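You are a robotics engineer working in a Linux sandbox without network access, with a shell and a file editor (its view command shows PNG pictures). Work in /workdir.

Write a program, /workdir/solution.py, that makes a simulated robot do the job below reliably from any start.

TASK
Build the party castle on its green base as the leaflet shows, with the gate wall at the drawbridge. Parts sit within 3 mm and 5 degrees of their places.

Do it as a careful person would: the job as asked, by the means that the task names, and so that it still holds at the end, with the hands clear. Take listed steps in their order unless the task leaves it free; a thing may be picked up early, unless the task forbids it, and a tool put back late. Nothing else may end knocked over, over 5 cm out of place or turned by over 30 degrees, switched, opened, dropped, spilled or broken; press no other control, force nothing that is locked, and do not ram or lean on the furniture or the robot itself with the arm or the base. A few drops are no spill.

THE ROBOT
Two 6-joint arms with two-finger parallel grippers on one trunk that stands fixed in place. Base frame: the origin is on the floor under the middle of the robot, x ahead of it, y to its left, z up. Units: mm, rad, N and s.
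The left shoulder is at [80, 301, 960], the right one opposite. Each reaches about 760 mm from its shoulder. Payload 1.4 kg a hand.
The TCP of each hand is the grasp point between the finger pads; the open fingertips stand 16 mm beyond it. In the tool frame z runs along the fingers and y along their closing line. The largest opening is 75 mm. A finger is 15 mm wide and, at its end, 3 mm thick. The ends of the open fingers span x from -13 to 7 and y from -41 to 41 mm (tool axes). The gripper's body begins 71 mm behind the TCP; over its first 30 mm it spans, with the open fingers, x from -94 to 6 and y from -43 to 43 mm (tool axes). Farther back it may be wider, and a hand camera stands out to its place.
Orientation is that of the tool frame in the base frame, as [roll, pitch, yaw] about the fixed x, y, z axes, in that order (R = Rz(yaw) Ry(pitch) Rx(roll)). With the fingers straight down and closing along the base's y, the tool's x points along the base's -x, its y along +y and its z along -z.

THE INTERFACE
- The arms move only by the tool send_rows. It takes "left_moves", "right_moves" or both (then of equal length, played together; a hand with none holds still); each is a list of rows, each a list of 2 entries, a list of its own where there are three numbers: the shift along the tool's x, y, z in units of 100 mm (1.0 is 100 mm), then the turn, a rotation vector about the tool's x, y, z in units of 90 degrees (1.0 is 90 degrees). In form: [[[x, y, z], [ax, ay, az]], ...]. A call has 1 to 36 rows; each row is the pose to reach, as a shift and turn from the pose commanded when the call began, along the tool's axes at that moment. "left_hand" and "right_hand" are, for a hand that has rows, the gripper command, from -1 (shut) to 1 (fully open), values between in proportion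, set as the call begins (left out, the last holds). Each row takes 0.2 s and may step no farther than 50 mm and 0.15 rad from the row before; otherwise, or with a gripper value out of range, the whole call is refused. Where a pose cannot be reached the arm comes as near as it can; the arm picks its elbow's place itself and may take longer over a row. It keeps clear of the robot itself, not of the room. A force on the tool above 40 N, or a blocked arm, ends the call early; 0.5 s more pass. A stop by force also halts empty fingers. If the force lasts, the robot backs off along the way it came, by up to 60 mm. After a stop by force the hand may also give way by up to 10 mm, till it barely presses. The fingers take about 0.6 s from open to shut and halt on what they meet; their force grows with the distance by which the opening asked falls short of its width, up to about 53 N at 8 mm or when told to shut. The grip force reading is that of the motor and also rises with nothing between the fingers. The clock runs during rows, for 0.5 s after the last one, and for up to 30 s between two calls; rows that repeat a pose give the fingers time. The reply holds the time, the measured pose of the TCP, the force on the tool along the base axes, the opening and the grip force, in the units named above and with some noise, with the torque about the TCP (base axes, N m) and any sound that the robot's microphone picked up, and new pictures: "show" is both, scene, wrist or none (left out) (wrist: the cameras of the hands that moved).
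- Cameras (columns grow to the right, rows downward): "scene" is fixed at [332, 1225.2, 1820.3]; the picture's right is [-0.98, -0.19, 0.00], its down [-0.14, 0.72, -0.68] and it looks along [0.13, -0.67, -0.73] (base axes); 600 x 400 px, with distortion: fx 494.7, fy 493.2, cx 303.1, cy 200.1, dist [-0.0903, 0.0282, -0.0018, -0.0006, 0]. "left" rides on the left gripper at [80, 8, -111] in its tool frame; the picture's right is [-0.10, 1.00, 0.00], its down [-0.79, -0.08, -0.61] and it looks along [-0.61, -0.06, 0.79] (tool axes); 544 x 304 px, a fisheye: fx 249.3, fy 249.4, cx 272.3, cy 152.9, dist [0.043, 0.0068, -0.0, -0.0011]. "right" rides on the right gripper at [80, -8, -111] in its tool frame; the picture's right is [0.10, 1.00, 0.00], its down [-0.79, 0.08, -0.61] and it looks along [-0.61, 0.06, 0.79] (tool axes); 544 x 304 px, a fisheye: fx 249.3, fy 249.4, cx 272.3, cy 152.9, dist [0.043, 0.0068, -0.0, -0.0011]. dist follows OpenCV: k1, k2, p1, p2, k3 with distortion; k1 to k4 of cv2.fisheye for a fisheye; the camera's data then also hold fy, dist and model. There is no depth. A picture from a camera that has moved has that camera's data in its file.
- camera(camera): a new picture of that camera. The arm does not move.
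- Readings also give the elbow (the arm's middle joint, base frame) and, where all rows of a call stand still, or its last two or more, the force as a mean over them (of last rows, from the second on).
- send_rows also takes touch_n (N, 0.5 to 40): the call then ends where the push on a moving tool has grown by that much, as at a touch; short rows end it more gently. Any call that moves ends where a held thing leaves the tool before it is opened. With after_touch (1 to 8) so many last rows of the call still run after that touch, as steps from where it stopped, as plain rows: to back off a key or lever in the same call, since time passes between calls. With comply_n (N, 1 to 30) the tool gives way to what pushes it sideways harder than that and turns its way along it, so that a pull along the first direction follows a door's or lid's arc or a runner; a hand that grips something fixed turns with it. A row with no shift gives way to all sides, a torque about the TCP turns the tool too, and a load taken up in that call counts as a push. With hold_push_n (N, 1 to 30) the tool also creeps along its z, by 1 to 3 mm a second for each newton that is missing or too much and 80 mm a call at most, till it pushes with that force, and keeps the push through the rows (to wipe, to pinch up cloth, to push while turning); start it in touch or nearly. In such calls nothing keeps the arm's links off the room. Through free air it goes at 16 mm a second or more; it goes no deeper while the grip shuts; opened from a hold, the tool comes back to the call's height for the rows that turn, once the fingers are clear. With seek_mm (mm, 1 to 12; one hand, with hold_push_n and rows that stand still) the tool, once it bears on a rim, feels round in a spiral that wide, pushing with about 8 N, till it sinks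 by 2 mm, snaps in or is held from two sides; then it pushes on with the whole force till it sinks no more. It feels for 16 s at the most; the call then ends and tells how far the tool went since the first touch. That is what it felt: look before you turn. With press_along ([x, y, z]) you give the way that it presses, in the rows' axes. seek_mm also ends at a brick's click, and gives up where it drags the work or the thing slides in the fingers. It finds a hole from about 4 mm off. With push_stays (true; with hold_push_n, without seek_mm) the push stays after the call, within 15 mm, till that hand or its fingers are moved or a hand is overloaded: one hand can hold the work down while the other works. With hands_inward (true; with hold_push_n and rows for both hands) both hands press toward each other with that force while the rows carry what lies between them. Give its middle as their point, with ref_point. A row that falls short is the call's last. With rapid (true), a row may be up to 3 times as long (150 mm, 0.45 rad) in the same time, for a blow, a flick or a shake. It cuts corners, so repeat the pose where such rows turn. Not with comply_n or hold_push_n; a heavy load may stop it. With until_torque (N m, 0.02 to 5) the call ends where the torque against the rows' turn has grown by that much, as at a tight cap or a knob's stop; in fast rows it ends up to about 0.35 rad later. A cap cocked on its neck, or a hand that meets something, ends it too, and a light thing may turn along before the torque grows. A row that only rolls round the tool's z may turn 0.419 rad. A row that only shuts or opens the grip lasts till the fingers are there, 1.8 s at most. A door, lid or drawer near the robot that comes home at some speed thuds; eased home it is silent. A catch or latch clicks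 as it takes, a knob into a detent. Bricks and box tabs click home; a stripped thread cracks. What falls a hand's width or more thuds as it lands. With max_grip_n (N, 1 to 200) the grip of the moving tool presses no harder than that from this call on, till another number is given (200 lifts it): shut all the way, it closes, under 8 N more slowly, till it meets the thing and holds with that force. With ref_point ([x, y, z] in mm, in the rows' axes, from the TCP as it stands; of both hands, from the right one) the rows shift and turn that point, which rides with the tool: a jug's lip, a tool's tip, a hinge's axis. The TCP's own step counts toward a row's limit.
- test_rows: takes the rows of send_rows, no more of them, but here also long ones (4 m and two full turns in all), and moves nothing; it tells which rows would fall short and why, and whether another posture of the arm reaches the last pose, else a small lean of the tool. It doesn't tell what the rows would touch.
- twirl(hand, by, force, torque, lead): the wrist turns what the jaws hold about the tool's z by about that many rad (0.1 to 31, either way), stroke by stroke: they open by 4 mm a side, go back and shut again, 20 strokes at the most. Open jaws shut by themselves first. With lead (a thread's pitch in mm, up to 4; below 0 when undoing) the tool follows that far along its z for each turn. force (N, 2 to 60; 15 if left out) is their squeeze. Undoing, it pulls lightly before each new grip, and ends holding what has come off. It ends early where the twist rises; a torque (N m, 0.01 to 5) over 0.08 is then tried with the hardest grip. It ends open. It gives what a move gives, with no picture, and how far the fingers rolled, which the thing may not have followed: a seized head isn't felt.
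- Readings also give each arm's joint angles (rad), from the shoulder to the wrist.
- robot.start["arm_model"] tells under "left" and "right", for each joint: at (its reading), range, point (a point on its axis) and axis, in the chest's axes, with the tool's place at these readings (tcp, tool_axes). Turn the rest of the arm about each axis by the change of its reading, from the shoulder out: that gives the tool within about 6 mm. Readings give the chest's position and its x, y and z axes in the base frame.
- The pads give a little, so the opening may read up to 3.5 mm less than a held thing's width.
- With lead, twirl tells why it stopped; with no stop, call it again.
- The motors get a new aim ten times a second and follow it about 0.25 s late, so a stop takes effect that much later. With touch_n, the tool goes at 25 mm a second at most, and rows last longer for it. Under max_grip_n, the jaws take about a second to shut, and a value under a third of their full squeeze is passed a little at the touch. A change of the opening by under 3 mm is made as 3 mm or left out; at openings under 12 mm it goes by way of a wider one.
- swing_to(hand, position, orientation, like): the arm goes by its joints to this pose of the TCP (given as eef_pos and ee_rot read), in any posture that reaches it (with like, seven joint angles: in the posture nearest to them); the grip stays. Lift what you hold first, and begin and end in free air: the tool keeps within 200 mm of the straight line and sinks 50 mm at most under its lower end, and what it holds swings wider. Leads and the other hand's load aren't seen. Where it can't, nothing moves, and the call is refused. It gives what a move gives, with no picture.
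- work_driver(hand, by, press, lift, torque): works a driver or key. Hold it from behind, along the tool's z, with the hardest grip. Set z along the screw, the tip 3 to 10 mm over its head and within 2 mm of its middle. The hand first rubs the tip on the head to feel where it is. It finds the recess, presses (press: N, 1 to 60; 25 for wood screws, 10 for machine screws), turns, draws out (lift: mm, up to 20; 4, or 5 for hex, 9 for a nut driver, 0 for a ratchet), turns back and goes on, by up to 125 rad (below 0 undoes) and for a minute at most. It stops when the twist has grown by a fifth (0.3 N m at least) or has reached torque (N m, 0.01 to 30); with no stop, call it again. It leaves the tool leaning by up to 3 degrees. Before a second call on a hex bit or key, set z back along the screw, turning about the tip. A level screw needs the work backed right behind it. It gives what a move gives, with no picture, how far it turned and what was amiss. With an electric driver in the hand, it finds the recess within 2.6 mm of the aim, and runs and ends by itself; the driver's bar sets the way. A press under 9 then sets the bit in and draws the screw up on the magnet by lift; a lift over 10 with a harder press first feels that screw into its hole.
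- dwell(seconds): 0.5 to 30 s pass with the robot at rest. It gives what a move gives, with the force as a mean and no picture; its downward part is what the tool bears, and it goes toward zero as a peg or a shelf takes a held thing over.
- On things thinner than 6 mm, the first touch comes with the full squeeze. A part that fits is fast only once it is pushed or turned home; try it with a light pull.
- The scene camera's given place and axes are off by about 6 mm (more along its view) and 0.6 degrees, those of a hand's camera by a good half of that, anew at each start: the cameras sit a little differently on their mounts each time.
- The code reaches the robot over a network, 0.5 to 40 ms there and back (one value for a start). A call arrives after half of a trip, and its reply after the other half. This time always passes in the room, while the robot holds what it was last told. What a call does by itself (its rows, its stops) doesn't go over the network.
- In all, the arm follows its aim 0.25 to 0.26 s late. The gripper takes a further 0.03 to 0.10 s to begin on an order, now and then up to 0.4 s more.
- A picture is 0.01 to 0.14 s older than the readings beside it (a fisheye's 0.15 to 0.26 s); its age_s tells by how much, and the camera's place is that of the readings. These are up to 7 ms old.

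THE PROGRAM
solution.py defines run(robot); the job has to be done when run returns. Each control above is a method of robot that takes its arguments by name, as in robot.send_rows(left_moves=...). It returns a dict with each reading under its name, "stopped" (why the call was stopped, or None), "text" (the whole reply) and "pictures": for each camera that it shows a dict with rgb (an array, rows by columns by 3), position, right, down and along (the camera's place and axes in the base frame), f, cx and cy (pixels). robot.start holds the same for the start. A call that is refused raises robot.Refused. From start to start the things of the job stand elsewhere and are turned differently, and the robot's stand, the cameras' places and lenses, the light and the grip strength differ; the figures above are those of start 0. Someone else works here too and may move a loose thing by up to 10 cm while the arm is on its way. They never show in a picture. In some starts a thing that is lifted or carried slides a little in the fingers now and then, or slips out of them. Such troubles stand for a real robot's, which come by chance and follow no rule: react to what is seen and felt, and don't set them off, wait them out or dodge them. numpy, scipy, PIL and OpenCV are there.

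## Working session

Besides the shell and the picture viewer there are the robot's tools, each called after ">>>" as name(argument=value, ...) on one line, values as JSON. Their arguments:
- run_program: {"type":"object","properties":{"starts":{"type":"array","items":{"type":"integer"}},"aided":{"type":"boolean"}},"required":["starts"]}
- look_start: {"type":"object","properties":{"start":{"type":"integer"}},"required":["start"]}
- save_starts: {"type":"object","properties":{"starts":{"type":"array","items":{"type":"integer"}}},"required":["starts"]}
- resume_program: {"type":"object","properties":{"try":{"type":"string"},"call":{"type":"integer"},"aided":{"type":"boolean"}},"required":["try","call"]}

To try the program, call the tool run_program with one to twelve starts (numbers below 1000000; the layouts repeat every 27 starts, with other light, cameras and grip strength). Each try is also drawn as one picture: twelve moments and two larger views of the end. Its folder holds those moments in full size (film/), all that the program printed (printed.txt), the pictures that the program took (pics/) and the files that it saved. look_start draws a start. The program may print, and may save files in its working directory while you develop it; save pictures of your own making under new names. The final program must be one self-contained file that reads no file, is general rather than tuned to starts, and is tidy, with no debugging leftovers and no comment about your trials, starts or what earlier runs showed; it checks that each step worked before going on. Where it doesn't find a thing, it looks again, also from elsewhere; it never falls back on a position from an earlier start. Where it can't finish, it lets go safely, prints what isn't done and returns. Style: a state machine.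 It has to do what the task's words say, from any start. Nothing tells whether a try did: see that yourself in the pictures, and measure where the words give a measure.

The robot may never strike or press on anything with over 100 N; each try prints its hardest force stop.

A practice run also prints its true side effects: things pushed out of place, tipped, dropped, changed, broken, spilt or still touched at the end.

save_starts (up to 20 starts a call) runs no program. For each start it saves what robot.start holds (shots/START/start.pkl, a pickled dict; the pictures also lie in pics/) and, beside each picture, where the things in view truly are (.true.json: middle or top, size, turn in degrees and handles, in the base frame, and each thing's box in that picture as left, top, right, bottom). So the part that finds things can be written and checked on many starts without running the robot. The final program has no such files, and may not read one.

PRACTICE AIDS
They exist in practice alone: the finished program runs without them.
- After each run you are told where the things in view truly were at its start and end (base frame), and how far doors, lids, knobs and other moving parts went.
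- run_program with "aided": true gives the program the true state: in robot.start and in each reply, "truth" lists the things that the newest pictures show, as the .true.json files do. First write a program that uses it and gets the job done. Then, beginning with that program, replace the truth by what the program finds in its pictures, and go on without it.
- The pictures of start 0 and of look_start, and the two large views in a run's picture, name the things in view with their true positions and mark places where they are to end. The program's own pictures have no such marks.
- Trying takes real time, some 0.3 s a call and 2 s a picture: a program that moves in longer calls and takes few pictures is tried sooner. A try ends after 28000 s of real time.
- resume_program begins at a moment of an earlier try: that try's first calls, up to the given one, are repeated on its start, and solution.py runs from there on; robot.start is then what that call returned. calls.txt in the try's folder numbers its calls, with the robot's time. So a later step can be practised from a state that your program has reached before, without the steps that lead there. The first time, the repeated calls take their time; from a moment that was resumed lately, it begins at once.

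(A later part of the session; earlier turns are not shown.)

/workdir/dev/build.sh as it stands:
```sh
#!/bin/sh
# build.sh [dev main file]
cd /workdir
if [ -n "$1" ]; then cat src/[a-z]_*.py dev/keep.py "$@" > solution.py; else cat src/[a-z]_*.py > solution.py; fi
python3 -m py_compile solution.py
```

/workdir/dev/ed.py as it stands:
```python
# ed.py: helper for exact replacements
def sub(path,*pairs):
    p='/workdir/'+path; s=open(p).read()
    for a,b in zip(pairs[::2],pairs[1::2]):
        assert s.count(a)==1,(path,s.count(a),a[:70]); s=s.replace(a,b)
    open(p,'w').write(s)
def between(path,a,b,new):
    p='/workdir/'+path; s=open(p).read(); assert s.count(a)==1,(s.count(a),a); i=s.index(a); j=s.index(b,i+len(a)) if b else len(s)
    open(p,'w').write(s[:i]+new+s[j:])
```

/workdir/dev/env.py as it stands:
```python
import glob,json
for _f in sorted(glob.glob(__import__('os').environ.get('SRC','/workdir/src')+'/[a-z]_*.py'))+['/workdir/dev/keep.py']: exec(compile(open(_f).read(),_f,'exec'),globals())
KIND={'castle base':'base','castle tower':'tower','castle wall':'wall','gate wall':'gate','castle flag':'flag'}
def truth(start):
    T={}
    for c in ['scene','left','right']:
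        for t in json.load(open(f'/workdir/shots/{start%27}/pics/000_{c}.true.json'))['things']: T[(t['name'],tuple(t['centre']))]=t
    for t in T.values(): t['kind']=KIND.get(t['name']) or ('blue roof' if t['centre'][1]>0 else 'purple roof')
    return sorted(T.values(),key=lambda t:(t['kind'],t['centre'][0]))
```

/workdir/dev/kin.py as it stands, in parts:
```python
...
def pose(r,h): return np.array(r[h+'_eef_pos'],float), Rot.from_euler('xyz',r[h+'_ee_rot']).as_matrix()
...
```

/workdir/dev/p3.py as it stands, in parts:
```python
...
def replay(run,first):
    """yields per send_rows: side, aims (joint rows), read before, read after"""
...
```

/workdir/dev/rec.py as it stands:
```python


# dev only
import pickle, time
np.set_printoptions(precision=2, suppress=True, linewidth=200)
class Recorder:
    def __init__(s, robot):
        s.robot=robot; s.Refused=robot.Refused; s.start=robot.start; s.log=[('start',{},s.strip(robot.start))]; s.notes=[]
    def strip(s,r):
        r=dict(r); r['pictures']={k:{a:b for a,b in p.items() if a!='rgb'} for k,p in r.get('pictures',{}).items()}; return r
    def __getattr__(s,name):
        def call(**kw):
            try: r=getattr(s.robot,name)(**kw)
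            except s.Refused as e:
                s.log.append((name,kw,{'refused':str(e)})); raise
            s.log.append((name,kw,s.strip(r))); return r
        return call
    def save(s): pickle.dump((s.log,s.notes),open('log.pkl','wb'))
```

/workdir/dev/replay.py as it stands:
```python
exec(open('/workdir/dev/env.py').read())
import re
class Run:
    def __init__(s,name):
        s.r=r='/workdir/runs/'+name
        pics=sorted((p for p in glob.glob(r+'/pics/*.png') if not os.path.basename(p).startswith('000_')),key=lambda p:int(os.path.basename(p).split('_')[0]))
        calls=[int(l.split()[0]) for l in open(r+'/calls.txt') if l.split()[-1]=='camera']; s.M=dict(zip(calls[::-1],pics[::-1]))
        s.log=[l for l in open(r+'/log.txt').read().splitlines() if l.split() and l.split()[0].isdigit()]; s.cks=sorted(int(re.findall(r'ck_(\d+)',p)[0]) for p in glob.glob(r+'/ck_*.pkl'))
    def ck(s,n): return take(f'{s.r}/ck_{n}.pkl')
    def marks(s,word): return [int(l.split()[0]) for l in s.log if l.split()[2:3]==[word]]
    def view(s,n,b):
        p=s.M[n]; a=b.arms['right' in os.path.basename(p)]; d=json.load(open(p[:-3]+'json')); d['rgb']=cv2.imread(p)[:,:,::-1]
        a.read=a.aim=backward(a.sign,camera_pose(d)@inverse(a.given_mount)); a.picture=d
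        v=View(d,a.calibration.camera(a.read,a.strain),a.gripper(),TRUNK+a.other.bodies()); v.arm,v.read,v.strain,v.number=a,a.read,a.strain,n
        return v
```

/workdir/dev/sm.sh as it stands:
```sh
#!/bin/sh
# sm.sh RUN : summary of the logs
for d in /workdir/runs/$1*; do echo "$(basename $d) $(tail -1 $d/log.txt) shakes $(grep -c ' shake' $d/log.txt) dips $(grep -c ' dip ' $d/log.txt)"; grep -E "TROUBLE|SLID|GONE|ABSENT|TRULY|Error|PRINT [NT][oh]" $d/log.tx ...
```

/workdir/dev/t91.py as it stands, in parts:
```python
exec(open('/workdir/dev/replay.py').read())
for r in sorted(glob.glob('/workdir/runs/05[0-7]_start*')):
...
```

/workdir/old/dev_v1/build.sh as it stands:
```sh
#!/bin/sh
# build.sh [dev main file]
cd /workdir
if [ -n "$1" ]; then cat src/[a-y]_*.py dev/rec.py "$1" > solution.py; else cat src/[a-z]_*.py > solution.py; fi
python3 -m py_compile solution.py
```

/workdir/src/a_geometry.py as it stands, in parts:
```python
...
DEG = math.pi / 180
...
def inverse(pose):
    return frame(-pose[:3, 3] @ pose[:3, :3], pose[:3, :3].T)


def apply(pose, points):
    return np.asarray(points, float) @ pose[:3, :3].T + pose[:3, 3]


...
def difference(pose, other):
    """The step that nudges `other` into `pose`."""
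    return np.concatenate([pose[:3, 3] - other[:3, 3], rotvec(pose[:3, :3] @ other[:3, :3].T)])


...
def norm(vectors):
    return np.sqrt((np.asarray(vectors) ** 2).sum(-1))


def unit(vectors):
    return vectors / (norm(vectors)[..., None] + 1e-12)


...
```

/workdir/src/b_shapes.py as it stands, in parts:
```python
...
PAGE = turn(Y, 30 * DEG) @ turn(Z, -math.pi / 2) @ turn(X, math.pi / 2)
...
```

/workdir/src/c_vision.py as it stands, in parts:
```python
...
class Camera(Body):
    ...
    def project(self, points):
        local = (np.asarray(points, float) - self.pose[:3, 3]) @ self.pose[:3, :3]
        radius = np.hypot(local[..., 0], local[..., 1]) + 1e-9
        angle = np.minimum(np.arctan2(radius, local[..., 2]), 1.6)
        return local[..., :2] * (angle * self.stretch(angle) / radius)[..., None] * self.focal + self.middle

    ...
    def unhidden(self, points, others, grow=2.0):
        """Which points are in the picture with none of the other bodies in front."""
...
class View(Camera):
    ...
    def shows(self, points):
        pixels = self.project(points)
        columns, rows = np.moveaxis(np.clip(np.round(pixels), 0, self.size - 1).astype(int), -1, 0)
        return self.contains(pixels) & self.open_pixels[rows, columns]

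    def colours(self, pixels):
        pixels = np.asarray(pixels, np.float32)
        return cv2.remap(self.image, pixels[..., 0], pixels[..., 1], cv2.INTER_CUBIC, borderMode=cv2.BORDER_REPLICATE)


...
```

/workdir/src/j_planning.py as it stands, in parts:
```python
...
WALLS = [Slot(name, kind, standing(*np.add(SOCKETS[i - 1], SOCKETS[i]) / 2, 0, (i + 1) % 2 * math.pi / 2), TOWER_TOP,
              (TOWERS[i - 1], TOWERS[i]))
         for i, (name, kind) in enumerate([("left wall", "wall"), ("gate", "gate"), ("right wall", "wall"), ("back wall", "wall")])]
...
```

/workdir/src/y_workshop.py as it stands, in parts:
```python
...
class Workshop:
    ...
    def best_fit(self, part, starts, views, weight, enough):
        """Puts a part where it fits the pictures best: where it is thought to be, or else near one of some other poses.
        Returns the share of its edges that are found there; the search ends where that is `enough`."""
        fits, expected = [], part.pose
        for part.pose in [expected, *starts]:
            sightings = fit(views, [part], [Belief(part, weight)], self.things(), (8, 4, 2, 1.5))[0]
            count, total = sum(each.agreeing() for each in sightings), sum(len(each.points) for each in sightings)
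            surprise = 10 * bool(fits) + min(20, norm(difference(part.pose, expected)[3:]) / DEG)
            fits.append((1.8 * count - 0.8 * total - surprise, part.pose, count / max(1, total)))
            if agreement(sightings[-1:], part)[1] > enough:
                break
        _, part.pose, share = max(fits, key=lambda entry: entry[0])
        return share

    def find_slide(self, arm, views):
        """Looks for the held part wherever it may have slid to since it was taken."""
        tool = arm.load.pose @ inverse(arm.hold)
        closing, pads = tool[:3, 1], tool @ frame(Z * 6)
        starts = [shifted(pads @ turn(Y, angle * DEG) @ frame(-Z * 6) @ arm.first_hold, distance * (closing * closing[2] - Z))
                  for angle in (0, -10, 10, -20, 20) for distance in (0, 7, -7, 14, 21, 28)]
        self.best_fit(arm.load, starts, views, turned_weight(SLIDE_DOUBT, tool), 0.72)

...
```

View /workdir/viz/a.png

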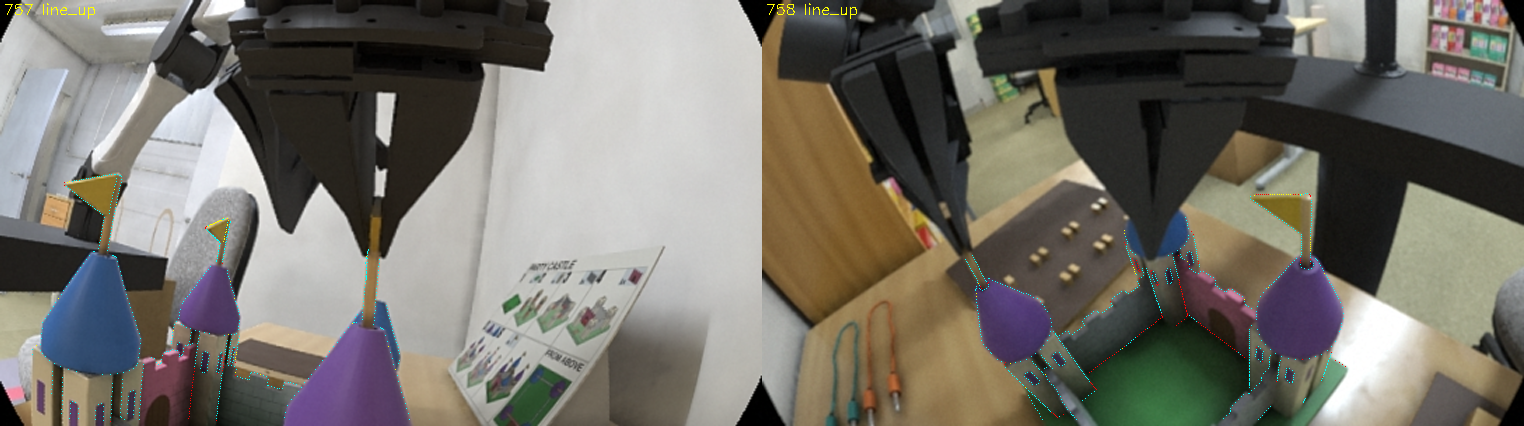

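```bash
cd /workdir && python3 - <<'E'
exec(open('dev/ed.py').read())
sub('src/y_workshop.py',"""            surprise = 10 * bool(fits) + min(20, norm(difference(part.pose, expected)[3:]) / DEG)
""","""            surprise = 10 * bool(fits) + np.minimum(20, norm(difference(part.pose, expected).reshape(2, 3)) / (1, DEG)).sum()
""")
sub('src/y_workshop.py',"for distance in (0, 7, -7, 14, 21, 28)]","for distance in (0, 7, -7, 14, 21, 28, 35, 42)]")
E
cat > dev/t92.py <<'E'
exec(open('/workdir/dev/replay.py').read())
tiles={}
for r in sorted(glob.glob('/workdir/runs/05[678]_start*')):
    lay=int(r.split('start')[1])%27
    R=Run(os.path.basename(r)); b=R.ck(R.cks[0])
    L=[f for f in b.fixtures if f.kind=='leaflet']
    if not L: continue
    xs,ys=np.meshgrid(np.linspace(-210,210,300),np.linspace(297,0,212))
    P=apply(L[0].pose@PAGE,np.stack([xs,ys,0*xs],-1).reshape(-1,3))
    best=None
    for n in [n for n in R.M if n<R.cks[0]]:
        v=R.view(n,b); px=v.project(P[::97]); s=v.shows(P[::97]).mean()**4*cv2.contourArea(cv2.convexHull(px.astype(np.float32)))
        if best is None or s>best[0]: best=(s,v)
    v=best[1]; t=np.clip(v.colours(v.project(P).reshape(212,300,2)),0,255).astype(np.uint8)[:,:,::-1].copy()
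    cv2.putText(t,str(lay),(4,16),0,0.6,(0,0,255),2); tiles[lay]=t
T=[tiles[k] for k in sorted(tiles)]; T+=[0*T[0]]*(-len(T)%5)
cv2.imwrite('/workdir/viz/a.png',np.vstack([np.hstack(T[i:i+5]) for i in range(0,len(T),5)]))
E
python3 dev/t92.py
```

```text
(no output)
```

View /workdir/viz/a.png

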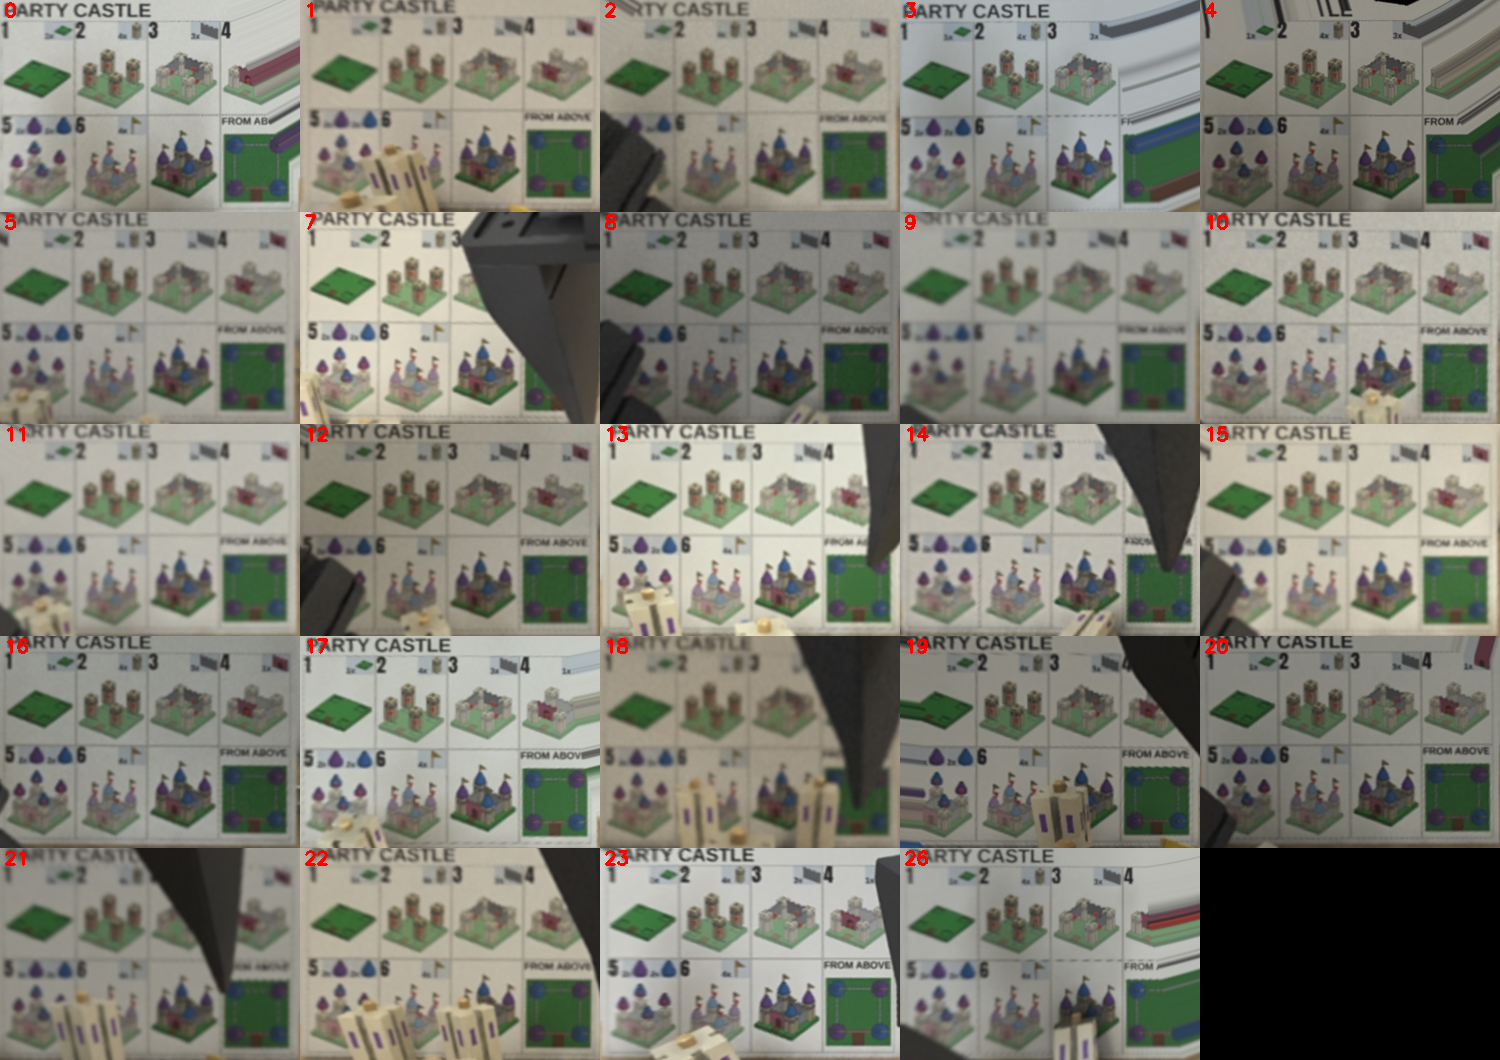

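```bash
cd /workdir && cat > dev/t93.py <<'E'
exec(open('/workdir/dev/replay.py').read())
T=[]
for name in ('058_start275','058_start281'):
    R=Run(name); b=R.ck(R.cks[-1]); g=b.base.pose@WALLS[1].pose
    xs,zs=np.meshgrid(np.linspace(-75,75,300),np.linspace(110,-10,240))
    for side in (-1,1):
        P=apply(g,np.stack([xs,0*xs+3*side,zs],-1).reshape(-1,3)); best=None
        for n in [n for n in R.M if n>R.cks[-8]]:
            v=R.view(n,b); e=unit(apply(inverse(g),v.pose[:3,3])-[0,0,40])
            s=v.unhidden(P[::301],[p for p in b.parts if p.kind!='gate']).mean()**2*e[1]*side
            if best is None or s>best[0]: best=(s,v)
        v=best[1]; T.append(np.clip(v.colours(v.project(P).reshape(240,300,2)),0,255).astype(np.uint8)[:,:,::-1])
cv2.imwrite('/workdir/viz/a.png',np.hstack(T))
E
python3 dev/t93.py
```

```text
(no output)
```

View /workdir/viz/a.png

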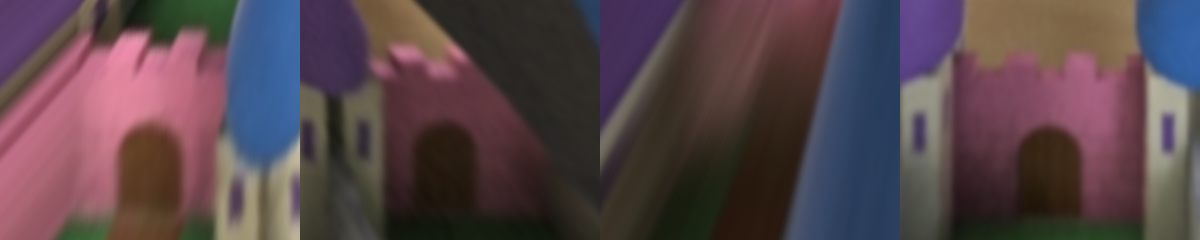

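```bash
cd /workdir && dev/build.sh dev/m_run.py
```

```text
(no output)
```

>>> run_program(starts=[294,295,297,298,299,300,303,305,306,307,311,312], aided=true)

```text
start 294: the program ran to its end; ended at 1424 s after 916 calls; force stops 0; side effects: none; picture: runs/059_start294/film.png
truly, at the start (base frame, mm): castle base middle [419.0, 110.0, 739.0], turned -10.0 degrees; castle tower middle [442.0, 526.0, 794.0], turned 47.0 degrees; castle wall middle [461.0, -155.0, 770.0], turned -90.0 degrees; tower roof middle [394.0, 615.0, 757.0], turned -38.0 degrees; castle flag middle [337.0, 313.0, 769.0], turned -90.0 degrees; castle tower middle [430.0, 387.0, 794.0], turned -139.0 degrees; castle wall middle [337.0, -155.0, 770.0], turned -90.0 degrees; tower roof middle [370.0, -290.0, 766.0], turned -90.0 degrees; castle flag middle [399.0, 313.0, 769.0], turned -90.0 degrees; castle tower middle [527.0, 538.0, 794.0], turned 43.0 degrees; castle wall middle [523.0, -155.0, 770.0], turned -90.0 degrees; tower roof middle [451.0, -378.0, 757.0], turned -34.0 degrees; castle flag middle [461.0, 313.0, 769.0], turned -90.0 degrees; castle tower middle [657.0, 355.0, 785.0], turned 173.0 degrees; gate wall middle [399.0, -155.0, 778.0], turned -90.0 degrees; tower roof middle [272.0, 441.0, 763.0], turned -144.0 degrees
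truly, at the end (base frame, mm): castle base middle [419.0, 110.0, 739.0], turned -10.0 degrees; castle tower middle [339.0, 57.0, 795.0], turned -10.0 degrees; castle wall middle [488.0, 103.0, 779.0], turned -100.0 degrees; tower roof middle [476.0, 34.0, 867.0], turned -119.0 degrees; castle flag middle [355.0, 55.0, 904.0], turned -9.0 degrees; castle tower middle [477.0, 34.0, 795.0], turned 170.0 degrees; castle wall middle [430.0, 183.0, 779.0], turned -10.0 degrees; tower roof middle [500.0, 172.0, 867.0], turned 32.0 degrees; castle flag middle [517.0, 169.0, 904.0], turned -8.0 degrees; castle tower middle [500.0, 171.0, 795.0], turned -10.0 degrees; castle wall middle [351.0, 126.0, 779.0], turned -99.0 degrees; tower roof middle [338.0, 57.0, 867.0], turned -118.0 degrees; castle flag middle [492.0, 31.0, 905.0], turned -9.0 degrees; castle tower middle [362.0, 195.0, 795.0], turned 170.0 degrees; gate wall middle [407.0, 46.0, 787.0], turned 170.0 degrees; tower roof middle [362.0, 195.0, 867.0], turned -119.0 degrees
16 placed

start 295: the program ran to its end; ended at 2988 s after 1319 calls; force stops 0; side effects: none; picture: runs/059_start295/film.png
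truly, at the start (base frame, mm): castle base middle [505.0, 53.0, 739.0], turned -104.0 degrees; castle tower middle [483.0, 582.0, 785.0], turned -138.0 degrees; castle wall middle [548.0, -190.0, 770.0], turned -90.0 degrees; tower roof middle [367.0, 460.0, 762.0], turned -102.0 degrees; castle flag middle [437.0, 263.0, 769.0], turned -90.0 degrees; castle tower middle [535.0, 365.0, 794.0], turned -94.0 degrees; castle wall middle [424.0, -189.0, 770.0], turned -90.0 degrees; tower roof middle [433.0, -320.0, 766.0], turned -70.0 degrees; castle flag middle [499.0, 263.0, 769.0], turned -90.0 degrees; castle tower middle [716.0, 561.0, 752.0], turned 149.0 degrees; castle wall middle [610.0, -191.0, 770.0], turned -90.0 degrees; tower roof middle [596.0, -410.0, 757.0], turned -106.0 degrees; castle flag middle [561.0, 263.0, 769.0], turned -90.0 degrees; castle tower middle [659.0, 361.0, 794.0], turned -6.0 degrees; gate wall middle [486.0, -190.0, 778.0], turned -90.0 degrees; tower roof middle [449.0, 444.0, 766.0], turned -2.0 degrees
truly, at the end (base frame, mm): castle base middle [505.0, 53.0, 739.0], turned -104.0 degrees; castle tower middle [594.0, 103.0, 795.0], turned 166.0 degrees; castle wall middle [548.0, -190.0, 770.0], turned -90.0 degrees; tower roof middle [367.0, 460.0, 762.0], turned -102.0 degrees; castle tower middle [458.0, 136.0, 795.0], turned 166.0 degrees; castle wall middle [424.0, -189.0, 770.0], turned -90.0 degrees; tower roof middle [433.0, -320.0, 766.0], turned -70.0 degrees; castle flag middle [499.0, 263.0, 769.0], turned -90.0 degrees; castle tower middle [645.0, 480.0, 761.0], turned 118.0 degrees; castle wall middle [610.0, -191.0, 770.0], turned -90.0 degrees; tower roof middle [596.0, -410.0, 757.0], turned -106.0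 degrees; castle flag middle [561.0, 263.0, 769.0], turned -90.0 degrees; castle tower middle [561.0, -33.0, 795.0], turned -14.0 degrees; gate wall middle [486.0, -190.0, 778.0], turned -90.0 degrees; tower roof middle [449.0, 444.0, 766.0], turned -2.0 degrees; castle flag middle [623.0, 263.0, 769.0], turned -90.0 degrees
3 placed

start 297: the program ran to its end; ended at 1862 s after 1134 calls; force stops 0; side effects: none; picture: runs/059_start297/film.png
truly, at the start (base frame, mm): castle base middle [500.0, 100.0, 739.0], turned -90.0 degrees; castle tower middle [474.0, 573.0, 785.0], turned 91.0 degrees; castle wall middle [511.0, -155.0, 770.0], turned -90.0 degrees; tower roof middle [436.0, 648.0, 757.0], turned 170.0 degrees; castle flag middle [387.0, 313.0, 769.0], turned -90.0 degrees; castle tower middle [490.0, 486.0, 794.0], turned 140.0 degrees; castle wall middle [387.0, -155.0, 770.0], turned -90.0 degrees; tower roof middle [402.0, -300.0, 766.0], turned -147.0 degrees; castle flag middle [449.0, 313.0, 769.0], turned -90.0 degrees; castle tower middle [513.0, 633.0, 752.0], turned 13.0 degrees; castle wall middle [573.0, -155.0, 770.0], turned -90.0 degrees; tower roof middle [680.0, -348.0, 757.0], turned -140.0 degrees; castle flag middle [511.0, 313.0, 769.0], turned -90.0 degrees; castle tower middle [604.0, 404.0, 794.0], turned -18.0 degrees; gate wall middle [449.0, -155.0, 778.0], turned -90.0 degrees; tower roof middle [327.0, 205.0, 757.0], turned -148.0 degrees
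truly, at the end (base frame, mm): castle base middle [500.0, 100.0, 739.0], turned -90.0 degrees; castle tower middle [435.0, 30.0, 795.0], turned 0.0 degrees; castle wall middle [575.0, 101.0, 779.0], turned -89.0 degrees; tower roof middle [434.0, 31.0, 867.0], turned -20.0 degrees; castle flag middle [435.0, 154.0, 904.0], turned -89.0 degrees; castle tower middle [435.0, 170.0, 795.0], turned 0.0 degrees; castle wall middle [504.0, 170.0, 779.0], turned 0.0 degrees; tower roof middle [576.0, 30.0, 867.0], turned 144.0 degrees; castle flag middle [434.0, 14.0, 904.0], turned -91.0 degrees; castle tower middle [575.0, 170.0, 795.0], turned 180.0 degrees; castle wall middle [504.0, 31.0, 779.0], turned 180.0 degrees; tower roof middle [434.0, 170.0, 867.0], turned -31.0 degrees; castle flag middle [575.0, 153.0, 904.0], turned -91.0 degrees; castle tower middle [575.0, 30.0, 795.0], turned -91.0 degrees; gate wall middle [434.0, 100.0, 787.0], turned -90.0 degrees; tower roof middle [575.0, 169.0, 867.0], turned -126.0 degrees
16 placed

start 298: the program ran to its end; ended at 1839 s after 1138 calls; force stops 0; side effects: none; picture: runs/059_start298/film.png
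truly, at the start (base frame, mm): castle base middle [514.0, 89.0, 739.0], turned -110.0 degrees; castle tower middle [444.0, 639.0, 785.0], turned 105.0 degrees; castle wall middle [567.0, -152.0, 770.0], turned -89.0 degrees; tower roof middle [460.0, 527.0, 766.0], turned 61.0 degrees; castle flag middle [437.0, 313.0, 769.0], turned -90.0 degrees; castle tower middle [535.0, 415.0, 794.0], turned -94.0 degrees; castle wall middle [443.0, -155.0, 770.0], turned -89.0 degrees; tower roof middle [400.0, -289.0, 766.0], turned -7.0 degrees; castle flag middle [499.0, 313.0, 769.0], turned -90.0 degrees; castle tower middle [608.0, 603.0, 785.0], turned 53.0 degrees; castle wall middle [629.0, -151.0, 770.0], turned -89.0 degrees; tower roof middle [369.0, -176.0, 757.0], turned -2.0 degrees; castle flag middle [561.0, 313.0, 769.0], turned -90.0 degrees; castle tower middle [707.0, 479.0, 785.0], turned 78.0 degrees; gate wall middle [505.0, -154.0, 778.0], turned -89.0 degrees; tower roof middle [370.0, 339.0, 762.0], turned 121.0 degrees
truly, at the end (base frame, mm): castle base middle [514.0, 89.0, 739.0], turned -110.0 degrees; castle tower middle [608.0, 129.0, 795.0], turned 69.0 degrees; castle wall middle [584.0, 63.0, 779.0], turned -110.0 degrees; tower roof middle [608.0, 128.0, 867.0], turned -5.0 degrees; castle flag middle [553.0, -18.0, 904.0], turned -112.0 degrees; castle tower middle [477.0, 177.0, 795.0], turned 160.0 degrees; castle wall middle [542.0, 153.0, 779.0], turned -20.0 degrees; tower roof middle [559.0, -2.0, 867.0], turned -13.0 degrees; castle flag middle [422.0, 31.0, 904.0], turned -110.0 degrees; castle tower middle [560.0, -3.0, 795.0], turned -20.0 degrees; castle wall middle [493.0, 22.0, 779.0], turned 160.0 degrees; tower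 roof middle [476.0, 177.0, 867.0], turned -3.0 degrees; castle flag middle [470.0, 161.0, 904.0], turned -110.0 degrees; castle tower middle [429.0, 46.0, 795.0], turned 70.0 degrees; gate wall middle [452.0, 112.0, 787.0], turned -110.0 degrees; tower roof middle [428.0, 47.0, 867.0], turned 10.0 degrees
16 placed

start 299: the program ran to its end; ended at 1303 s after 802 calls; force stops 0; side effects: none; picture: runs/059_start299/film.png
truly, at the start (base frame, mm): castle base middle [379.0, 66.0, 739.0], turned -167.0 degrees; castle tower middle [398.0, 470.0, 794.0], turned 98.0 degrees; castle wall middle [412.0, -201.0, 770.0], turned -87.0 degrees; tower roof middle [260.0, 456.0, 766.0], turned 92.0 degrees; castle flag middle [287.0, 263.0, 769.0], turned -90.0 degrees; castle tower middle [447.0, 370.0, 794.0], turned -128.0 degrees; castle wall middle [288.0, -208.0, 770.0], turned -87.0 degrees; tower roof middle [224.0, -200.0, 763.0], turned 97.0 degrees; castle flag middle [349.0, 263.0, 769.0], turned -90.0 degrees; castle tower middle [568.0, 514.0, 785.0], turned 75.0 degrees; castle wall middle [474.0, -198.0, 770.0], turned -87.0 degrees; tower roof middle [329.0, -354.0, 766.0], turned 102.0 degrees; castle flag middle [411.0, 263.0, 769.0], turned -90.0 degrees; castle tower middle [326.0, 553.0, 785.0], turned -63.0 degrees; gate wall middle [350.0, -205.0, 778.0], turned -87.0 degrees; tower roof middle [226.0, 262.0, 763.0], turned -55.0 degrees
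truly, at the end (base frame, mm): castle base middle [379.0, 66.0, 739.0], turned -167.0 degrees; castle tower middle [327.0, -23.0, 795.0], turned 13.0 degrees; castle wall middle [311.0, 46.0, 779.0], turned -77.0 degrees; tower roof middle [463.0, 9.0, 867.0], turned 59.0 degrees; castle flag middle [447.0, 5.0, 905.0], turned -167.0 degrees; castle tower middle [464.0, 9.0, 795.0], turned 103.0 degrees; castle wall middle [448.0, 76.0, 779.0], turned -77.0 degrees; tower roof middle [432.0, 146.0, 867.0], turned 168.0 degrees; castle flag middle [415.0, 142.0, 904.0], turned -167.0 degrees; castle tower middle [296.0, 114.0, 795.0], turned -77.0 degrees; castle wall middle [395.0, -7.0, 779.0], turned -167.0 degrees; tower roof middle [327.0, -22.0, 867.0], turned 161.0 degrees; castle flag middle [310.0, -26.0, 904.0], turned -167.0 degrees; castle tower middle [432.0, 145.0, 795.0], turned -167.0 degrees; gate wall middle [363.0, 129.0, 787.0], turned -167.0 degrees; tower roof middle [296.0, 114.0, 867.0], turned 32.0 degrees
16 placed

start 300: the program ran to its end; ended at 1363 s after 846 calls; force stops 0; side effects: none; picture: runs/059_start300/film.png
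truly, at the start (base frame, mm): castle base middle [426.0, 105.0, 739.0], turned -8.0 degrees; castle tower middle [458.0, 508.0, 794.0], turned 86.0 degrees; castle wall middle [459.0, -173.0, 770.0], turned -93.0 degrees; tower roof middle [335.0, 500.0, 766.0], turned -90.0 degrees; castle flag middle [337.0, 313.0, 769.0], turned -90.0 degrees; castle tower middle [483.0, 413.0, 794.0], turned -44.0 degrees; castle wall middle [336.0, -168.0, 770.0], turned -93.0 degrees; tower roof middle [337.0, -278.0, 766.0], turned 167.0 degrees; castle flag middle [399.0, 313.0, 769.0], turned -90.0 degrees; castle tower middle [569.0, 500.0, 794.0], turned -76.0 degrees; castle wall middle [521.0, -176.0, 770.0], turned -93.0 degrees; tower roof middle [434.0, -336.0, 766.0], turned -11.0 degrees; castle flag middle [461.0, 313.0, 769.0], turned -90.0 degrees; castle tower middle [369.0, 650.0, 785.0], turned 77.0 degrees; gate wall middle [398.0, -171.0, 778.0], turned -93.0 degrees; tower roof middle [274.0, 338.0, 763.0], turned 165.0 degrees
truly, at the end (base frame, mm): castle base middle [426.0, 105.0, 739.0], turned -8.0 degrees; castle tower middle [487.0, 31.0, 795.0], turned 83.0 degrees; castle wall middle [496.0, 100.0, 779.0], turned -97.0 degrees; tower roof middle [486.0, 31.0, 867.0], turned -126.0 degrees; castle flag middle [364.0, 48.0, 904.0], turned -6.0 degrees; castle tower middle [505.0, 169.0, 795.0], turned -98.0 degrees; castle wall middle [435.0, 179.0, 779.0], turned -8.0 degrees; tower roof middle [504.0, 170.0, 867.0], turned -97.0 degrees; castle flag middle [503.0, 29.0, 904.0], turned -8.0 degrees; castle tower middle [366.0, 188.0, 795.0], turned -98.0 degrees; castle wall middle [357.0, 119.0, 779.0], turned -98.0 degrees; tower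 roof middle [347.0, 49.0, 867.0], turned 15.0 degrees; castle flag middle [383.0, 186.0, 904.0], turned -8.0 degrees; castle tower middle [348.0, 49.0, 795.0], turned 83.0 degrees; gate wall middle [417.0, 40.0, 787.0], turned 173.0 degrees; tower roof middle [366.0, 189.0, 867.0], turned -97.0 degrees
16 placed

start 303: the program ran to its end; ended at 1410 s after 913 calls; force stops 0; side effects: none; picture: runs/059_start303/film.png
truly, at the start (base frame, mm): castle base middle [475.0, 27.0, 739.0], turned -166.0 degrees; castle tower middle [383.0, 535.0, 752.0], turned 32.0 degrees; castle wall middle [517.0, -204.0, 770.0], turned -90.0 degrees; tower roof middle [572.0, 582.0, 757.0], turned -58.0 degrees; castle flag middle [397.0, 233.0, 769.0], turned -85.0 degrees; castle tower middle [461.0, 315.0, 794.0], turned 139.0 degrees; castle wall middle [393.0, -205.0, 770.0], turned -90.0 degrees; tower roof middle [528.0, -342.0, 766.0], turned -129.0 degrees; castle flag middle [459.0, 239.0, 769.0], turned -85.0 degrees; castle tower middle [320.0, 586.0, 785.0], turned 143.0 degrees; castle wall middle [579.0, -204.0, 770.0], turned -90.0 degrees; tower roof middle [701.0, -340.0, 757.0], turned 7.0 degrees; castle flag middle [520.0, 245.0, 769.0], turned -85.0 degrees; castle tower middle [680.0, 438.0, 752.0], turned -52.0 degrees; gate wall middle [455.0, -205.0, 778.0], turned -90.0 degrees; tower roof middle [326.0, 326.0, 763.0], turned 30.0 degrees
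truly, at the end (base frame, mm): castle base middle [475.0, 27.0, 739.0], turned -166.0 degrees; castle tower middle [391.0, 73.0, 795.0], turned -77.0 degrees; castle wall middle [408.0, 5.0, 779.0], turned -76.0 degrees; tower roof middle [560.0, -27.0, 867.0], turned -59.0 degrees; castle flag middle [374.0, 68.0, 904.0], turned -165.0 degrees; castle tower middle [561.0, -28.0, 795.0], turned 14.0 degrees; castle wall middle [544.0, 40.0, 779.0], turned -75.0 degrees; tower roof middle [424.0, -63.0, 867.0], turned 154.0 degrees; castle flag middle [544.0, -31.0, 904.0], turned -165.0 degrees; castle tower middle [526.0, 108.0, 795.0], turned 14.0 degrees; castle wall middle [492.0, -46.0, 779.0], turned -166.0 degrees; tower roof middle [526.0, 108.0, 867.0], turned 60.0 degrees; castle flag middle [510.0, 104.0, 904.0], turned -165.0 degrees; castle tower middle [425.0, -63.0, 795.0], turned -76.0 degrees; gate wall middle [458.0, 90.0, 787.0], turned -165.0 degrees; tower roof middle [391.0, 73.0, 867.0], turned -80.0 degrees
16 placed

start 305: the program ran to its end; ended at 1297 s after 815 calls; force stops 0; side effects: none; picture: runs/059_start305/film.png
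truly, at the start (base frame, mm): castle base middle [394.0, 15.0, 739.0], turned -82.0 degrees; castle tower middle [577.0, 301.0, 752.0], turned 53.0 degrees; castle wall middle [410.0, -242.0, 770.0], turned -96.0 degrees; tower roof middle [429.0, 404.0, 766.0], turned 95.0 degrees; castle flag middle [287.0, 213.0, 769.0], turned -90.0 degrees; castle tower middle [360.0, 302.0, 794.0], turned -99.0 degrees; castle wall middle [287.0, -229.0, 770.0], turned -96.0 degrees; tower roof middle [219.0, -251.0, 762.0], turned -89.0 degrees; castle flag middle [349.0, 213.0, 769.0], turned -90.0 degrees; castle tower middle [310.0, 495.0, 785.0], turned 56.0 degrees; castle wall middle [472.0, -248.0, 770.0], turned -96.0 degrees; tower roof middle [456.0, -435.0, 766.0], turned 120.0 degrees; castle flag middle [411.0, 213.0, 769.0], turned -90.0 degrees; castle tower middle [544.0, 483.0, 785.0], turned 94.0 degrees; gate wall middle [348.0, -236.0, 778.0], turned -96.0 degrees; tower roof middle [285.0, 315.0, 766.0], turned -90.0 degrees
truly, at the end (base frame, mm): castle base middle [394.0, 15.0, 739.0], turned -82.0 degrees; castle tower middle [458.0, 95.0, 795.0], turned 8.0 degrees; castle wall middle [388.0, 85.0, 779.0], turned -172.0 degrees; tower roof middle [339.0, -62.0, 867.0], turned 42.0 degrees; castle flag middle [341.0, -79.0, 904.0], turned -82.0 degrees; castle tower middle [319.0, 76.0, 795.0], turned -172.0 degrees; castle wall middle [468.0, 26.0, 779.0], turned -82.0 degrees; tower roof middle [478.0, -43.0, 867.0], turned -160.0 degrees; castle flag middle [321.0, 59.0, 904.0], turned -80.0 degrees; castle tower middle [478.0, -43.0, 795.0], turned -82.0 degrees; castle wall middle [408.0, -53.0, 779.0], turned -172.0 degrees; tower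 roof middle [319.0, 76.0, 867.0], turned 148.0 degrees; castle flag middle [480.0, -60.0, 904.0], turned -80.0 degrees; castle tower middle [339.0, -63.0, 795.0], turned 8.0 degrees; gate wall middle [329.0, 6.0, 787.0], turned -82.0 degrees; tower roof middle [458.0, 96.0, 867.0], turned -124.0 degrees
16 placed

start 306: the program ran to its end; ended at 1185 s after 717 calls; force stops 0; side effects: none; picture: runs/059_start306/film.png
truly, at the start (base frame, mm): castle base middle [501.0, 48.0, 739.0], turned 71.0 degrees; castle tower middle [448.0, 581.0, 785.0], turned -156.0 degrees; castle wall middle [501.0, -193.0, 770.0], turned -89.0 degrees; tower roof middle [664.0, 397.0, 757.0], turned -89.0 degrees; castle flag middle [387.0, 263.0, 769.0], turned -90.0 degrees; castle tower middle [541.0, 358.0, 794.0], turned -14.0 degrees; castle wall middle [377.0, -195.0, 770.0], turned -89.0 degrees; tower roof middle [381.0, -319.0, 766.0], turned 29.0 degrees; castle flag middle [449.0, 263.0, 769.0], turned -90.0 degrees; castle tower middle [655.0, 601.0, 785.0], turned 37.0 degrees; castle wall middle [563.0, -193.0, 770.0], turned -89.0 degrees; tower roof middle [691.0, -371.0, 757.0], turned 15.0 degrees; castle flag middle [511.0, 263.0, 769.0], turned -90.0 degrees; castle tower middle [488.0, 463.0, 794.0], turned -90.0 degrees; gate wall middle [439.0, -194.0, 778.0], turned -89.0 degrees; tower roof middle [387.0, 429.0, 766.0], turned -164.0 degrees
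truly, at the end (base frame, mm): castle base middle [501.0, 48.0, 739.0], turned 71.0 degrees; castle tower middle [452.0, 138.0, 795.0], turned 71.0 degrees; castle wall middle [475.0, -17.0, 779.0], turned 161.0 degrees; tower roof middle [585.0, 93.0, 867.0], turned -121.0 degrees; castle flag middle [387.0, 263.0, 769.0], turned -90.0 degrees; castle tower middle [585.0, 93.0, 795.0], turned -18.0 degrees; castle wall middle [518.0, 116.0, 779.0], turned -18.0 degrees; tower roof middle [539.0, -39.0, 867.0], turned 83.0 degrees; castle flag middle [449.0, 263.0, 769.0], turned -90.0 degrees; castle tower middle [540.0, -39.0, 795.0], turned -19.0 degrees; castle wall middle [430.0, 72.0, 779.0], turned -108.0 degrees; tower roof middle [452.0, 138.0, 867.0], turned 99.0 degrees; castle flag middle [511.0, 263.0, 769.0], turned -90.0 degrees; castle tower middle [407.0, 6.0, 795.0], turned 162.0 degrees; gate wall middle [563.0, 27.0, 787.0], turned -109.0 degrees; tower roof middle [532.0, 21.0, 766.0], turned -172.0 degrees
11 placed

start 307: the program ran to its end; ended at 1607 s after 1001 calls; force stops 0; side effects: none; picture: runs/059_start307/film.png
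truly, at the start (base frame, mm): castle base middle [490.0, 54.0, 739.0], turned 38.0 degrees; castle tower middle [626.0, 622.0, 785.0], turned 129.0 degrees; castle wall middle [511.0, -205.0, 770.0], turned -90.0 degrees; tower roof middle [374.0, 578.0, 757.0], turned -11.0 degrees; castle flag middle [387.0, 263.0, 769.0], turned -90.0 degrees; castle tower middle [530.0, 369.0, 794.0], turned -17.0 degrees; castle wall middle [387.0, -205.0, 770.0], turned -90.0 degrees; tower roof middle [323.0, -262.0, 763.0], turned -11.0 degrees; castle flag middle [449.0, 263.0, 769.0], turned -90.0 degrees; castle tower middle [575.0, 450.0, 794.0], turned -92.0 degrees; castle wall middle [573.0, -205.0, 770.0], turned -90.0 degrees; tower roof middle [485.0, -439.0, 757.0], turned 103.0 degrees; castle flag middle [511.0, 263.0, 769.0], turned -90.0 degrees; castle tower middle [683.0, 343.0, 785.0], turned -125.0 degrees; gate wall middle [449.0, -205.0, 778.0], turned -90.0 degrees; tower roof middle [385.0, 424.0, 766.0], turned 104.0 degrees
truly, at the end (base frame, mm): castle base middle [490.0, 54.0, 739.0], turned 38.0 degrees; castle tower middle [585.0, 45.0, 795.0], turned 38.0 degrees; castle wall middle [431.0, 15.0, 779.0], turned -53.0 degrees; tower roof middle [388.0, 70.0, 867.0], turned -52.0 degrees; castle flag middle [600.0, 55.0, 904.0], turned 36.0 degrees; castle tower middle [474.0, -40.0, 795.0], turned -142.0 degrees; castle wall middle [542.0, 101.0, 779.0], turned -52.0 degrees; tower roof middle [499.0, 156.0, 867.0], turned -14.0 degrees; castle flag middle [513.0, 166.0, 904.0], turned 38.0 degrees; castle tower middle [500.0, 156.0, 795.0], turned -52.0 degrees; castle wall middle [445.0, 113.0, 779.0], turned -143.0 degrees; tower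 roof middle [473.0, -40.0, 867.0], turned -107.0 degrees; castle flag middle [402.0, 80.0, 904.0], turned 36.0 degrees; castle tower middle [389.0, 70.0, 795.0], turned -52.0 degrees; gate wall middle [529.0, 3.0, 787.0], turned -143.0 degrees; tower roof middle [586.0, 45.0, 867.0], turned 26.0 degrees
16 placed

start 311: the program ran to its end; ended at 1497 s after 928 calls; force stops 0; side effects: none; picture: runs/059_start311/film.png
truly, at the start (base frame, mm): castle base middle [497.0, 42.0, 739.0], turned -146.0 degrees; castle tower middle [462.0, 568.0, 785.0], turned -72.0 degrees; castle wall middle [511.0, -205.0, 770.0], turned -90.0 degrees; tower roof middle [354.0, 489.0, 766.0], turned -127.0 degrees; castle flag middle [387.0, 263.0, 769.0], turned -90.0 degrees; castle tower middle [448.0, 440.0, 794.0], turned 78.0 degrees; castle wall middle [387.0, -205.0, 770.0], turned -90.0 degrees; tower roof middle [373.0, -317.0, 766.0], turned 98.0 degrees; castle flag middle [449.0, 263.0, 769.0], turned -90.0 degrees; castle tower middle [586.0, 521.0, 785.0], turned 100.0 degrees; castle wall middle [573.0, -205.0, 770.0], turned -90.0 degrees; tower roof middle [359.0, -410.0, 763.0], turned 109.0 degrees; castle flag middle [511.0, 263.0, 769.0], turned -90.0 degrees; castle tower middle [697.0, 339.0, 752.0], turned -84.0 degrees; gate wall middle [449.0, -205.0, 778.0], turned -90.0 degrees; tower roof middle [371.0, 342.0, 766.0], turned 8.0 degrees
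truly, at the end (base frame, mm): castle base middle [497.0, 42.0, 739.0], turned -146.0 degrees; castle tower middle [403.0, 58.0, 795.0], turned -146.0 degrees; castle wall middle [441.0, 0.0, 779.0], turned -57.0 degrees; tower roof middle [598.0, 19.0, 867.0], turned -122.0 degrees; castle flag middle [584.0, 9.0, 904.0], turned -146.0 degrees; castle tower middle [520.0, 136.0, 795.0], turned 34.0 degrees; castle wall middle [558.0, 78.0, 779.0], turned -56.0 degrees; tower roof middle [519.0, 136.0, 867.0], turned 55.0 degrees; castle flag middle [466.0, -69.0, 904.0], turned -148.0 degrees; castle tower middle [598.0, 19.0, 795.0], turned 34.0 degrees; castle wall middle [539.0, -20.0, 779.0], turned -147.0 degrees; tower roof middle [480.0, -59.0, 867.0], turned -108.0 degrees; castle flag middle [505.0, 127.0, 904.0], turned -147.0 degrees; castle tower middle [481.0, -59.0, 795.0], turned -146.0 degrees; gate wall middle [460.0, 96.0, 787.0], turned -147.0 degrees; tower roof middle [402.0, 58.0, 867.0], turned 31.0 degrees
16 placed

start 312: the program ran to its end; ended at 1275 s after 792 calls; force stops 0; side effects: none; picture: runs/059_start312/film.png
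truly, at the start (base frame, mm): castle base middle [400.0, 0.0, 739.0], turned -90.0 degrees; castle tower middle [409.0, 409.0, 794.0], turned -130.0 degrees; castle wall middle [419.0, -247.0, 770.0], turned -93.0 degrees; tower roof middle [266.0, 403.0, 766.0], turned 88.0 degrees; castle flag middle [288.0, 196.0, 769.0], turned -87.0 degrees; castle tower middle [380.0, 304.0, 794.0], turned -91.0 degrees; castle wall middle [295.0, -241.0, 770.0], turned -93.0 degrees; tower roof middle [249.0, -352.0, 766.0], turned 11.0 degrees; castle flag middle [350.0, 200.0, 769.0], turned -87.0 degrees; castle tower middle [488.0, 520.0, 752.0], turned 101.0 degrees; castle wall middle [481.0, -250.0, 770.0], turned -93.0 degrees; tower roof middle [289.0, -464.0, 757.0], turned 1.0 degrees; castle flag middle [412.0, 203.0, 769.0], turned -87.0 degrees; castle tower middle [488.0, 297.0, 794.0], turned -28.0 degrees; gate wall middle [357.0, -244.0, 778.0], turned -93.0 degrees; tower roof middle [254.0, 317.0, 766.0], turned -87.0 degrees
truly, at the end (base frame, mm): castle base middle [400.0, 0.0, 739.0], turned -90.0 degrees; castle tower middle [475.0, 70.0, 795.0], turned 90.0 degrees; castle wall middle [405.0, -70.0, 779.0], turned 180.0 degrees; tower roof middle [335.0, -69.0, 867.0], turned -63.0 degrees; castle flag middle [335.0, -86.0, 904.0], turned -91.0 degrees; castle tower middle [335.0, 70.0, 795.0], turned 90.0 degrees; castle wall middle [404.0, 70.0, 779.0], turned 180.0 degrees; tower roof middle [334.0, 70.0, 867.0], turned -74.0 degrees; castle flag middle [474.0, -86.0, 904.0], turned -90.0 degrees; castle tower middle [475.0, -70.0, 795.0], turned -90.0 degrees; castle wall middle [474.0, 0.0, 779.0], turned -90.0 degrees; tower roof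 middle [474.0, -69.0, 867.0], turned 90.0 degrees; castle flag middle [334.0, 53.0, 904.0], turned -89.0 degrees; castle tower middle [335.0, -70.0, 795.0], turned -180.0 degrees; gate wall middle [334.0, 1.0, 787.0], turned -90.0 degrees; tower roof middle [474.0, 70.0, 867.0], turned -13.0 degrees
16 placed
```

```bash
cd /workdir && dev/sm.sh 059 130 8 | grep -v "TRULY MOVED castle wall\|TRULY MOVED castle flag"
```

```text
059_start294  916   1424 END placed 16 troubles 0 cpu 146 shakes 64 dips 18
 794 1194 SLID [ 5.1 -1. -3.4 0.5 -0. -0.8] 27:45/78:96 4.0 true [ -25 -133 -48] L2 Y-1
 830 1246 SLID [ 7.3 -1.6 -3.3 -1. -3.3 -1.1] 44:53/73:97 4.0 true [0 8 0] L1 Y7
059_start295 1319   2988 END placed 3 troubles 2 cpu 359 shakes 19 dips 3
 319 568 SLID [-2.6 -1.9 7.2 1. 1. 1.1] 53:60 44.1 true [-2 -2 2] L91 Y2
 320 572 TROUBLE stopped in row 6 (left hand): the held thing left the tool; the commanded pose is now the measured one 
 328 587 TRULY MOVED castle tower [645. 480. 761.]
 357 653 TROUBLE no free way for the left arm 
1319 2988 PRINT Not done: front right tower, left wall, right wall, back wall, gate, front left roof, front right roof, back right
059_start297 1134   1862 END placed 16 troubles 0 cpu 172 shakes 66 dips 18
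059_start298 1138   1839 END placed 16 troubles 2 cpu 164 shakes 70 dips 17
 235 411 SLID [-1.7 0.9 -4.7 0.3 0.4 -0.4] 209:225/101:102 43.7 true [5 0 0] L2 Y1
 341 559 SLID [ 0. 0.2 -8.8 0.4 0.3 0.3] 37:42/130:134 5.3 true [ 5 -2 0] L1 Y-0
 583 904 TROUBLE stopped in row 6 (left hand): the held thing left the tool; the commanded pose is now the measured one 
 807 1242 SLID [ 1.8 5.2 0.4 5.9 -1.9 3.1] 66:68/87:95 3.8 true [ 7 -1 -1] L4 Y0
1003 1566 ABSENT front right tower 12:22/11:123 [-0.1 0.1 0. 0. 0.1 0.8] true [ 5 -2 0] L0 Y-0
1003 1566 TROUBLE the castle is not as it was 
059_start299  802   1303 END placed 16 troubles 0 cpu 157 shakes 43 dips 16
059_start300  846   1363 END placed 16 troubles 0 cpu 149 shakes 49 dips 16
059_start303  913   1410 END placed 16 troubles 1 cpu 145 shakes 56 dips 19
 411 675 SLID [-2.1 -0.4 -6.3 0. 0.5 0.2] 40:42/91:103 5.5 true [-7 -4 0] L1 Y-0
 454 734 SLID [-0.9 6.4 -8.1 7.1 1.6 2.1] 19:19/85:110 5.5 true [-6 -4 -2] L14 Y-1
 717 1108 TROUBLE the back left flag doesn't go in 
059_start305  815   1297 END placed 16 troubles 0 cpu 153 shakes 45 dips 16
 155 296 SLID [ 1.4 1.4 -26.6 0.9 1.7 -0.5] 186:216 43.7 true [16 -6 -2] L1 Y0
 434 718 SLID [-0.3 -0.4 -5.7 0.3 0.1 -0.1] 46:48/98:117 5.5 true [13 -4 -1] L0 Y-0
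059_start306  717   1185 END placed 11 troubles 2 cpu 116 shakes 40 dips 13
 655 1046 TROUBLE the back left flag sticks 
 662 1064 TRULY MOVED tower roof [532. 21. 766.]
 664 1064 ABSENT back left roof 0:66/2:92 [ 0. -0. 0. 0. 0. -0.] true [ 54 136 0] L0
 664 1064 TROUBLE the castle is not as it was 
 678 1099 ABSENT back left roof 0:73/20:72/5:38/16:71 [-0.1 -0. 0.2 0.1 -0. -0. ] true [ 55 137 0] L0
 717 1185 PRINT Not done: back left roof, front left flag, front right flag, back right flag, back left flag
059_start307 1001   1607 END placed 16 troubles 1 cpu 165 shakes 74 dips 18
 389 646 SLID [ 3.6 3.4 -5.3 3. -3.6 0.1] 34:35/118:122 5.5 true [6 4 0] L6 Y1
 389 646 TROUBLE the back wall doesn't go in 
 852 1335 SLID [ 5.3 4. -1. -0.3 0.7 -0.5] 48:51/81:85 3.9 true [ 7 3 -1] L1 Y1
059_start311  928   1497 END placed 16 troubles 0 cpu 169 shakes 38 dips 16
 129 269 SLID [ 2.2 -4.3 -4.1 0.2 0.3 -0.4] 106:186/186:229 43.7 true [ 2 -1 2] L1 Y0
 132 272 SLID [ 2.4 -4.3 -3.5 -2. -0.9 0.4] 129:190/188:213 43.7 true [ 2 -1 -1] L4 Y1
059_start312  792   1275 END placed 16 troubles 0 cpu 149 shakes 41 dips 16
 119 243 SLID [-3.6 1. 6.6 0.4 0.5 -0.1] 177:177 43.7 true [ 5 -1 1] L89 Y-0
```

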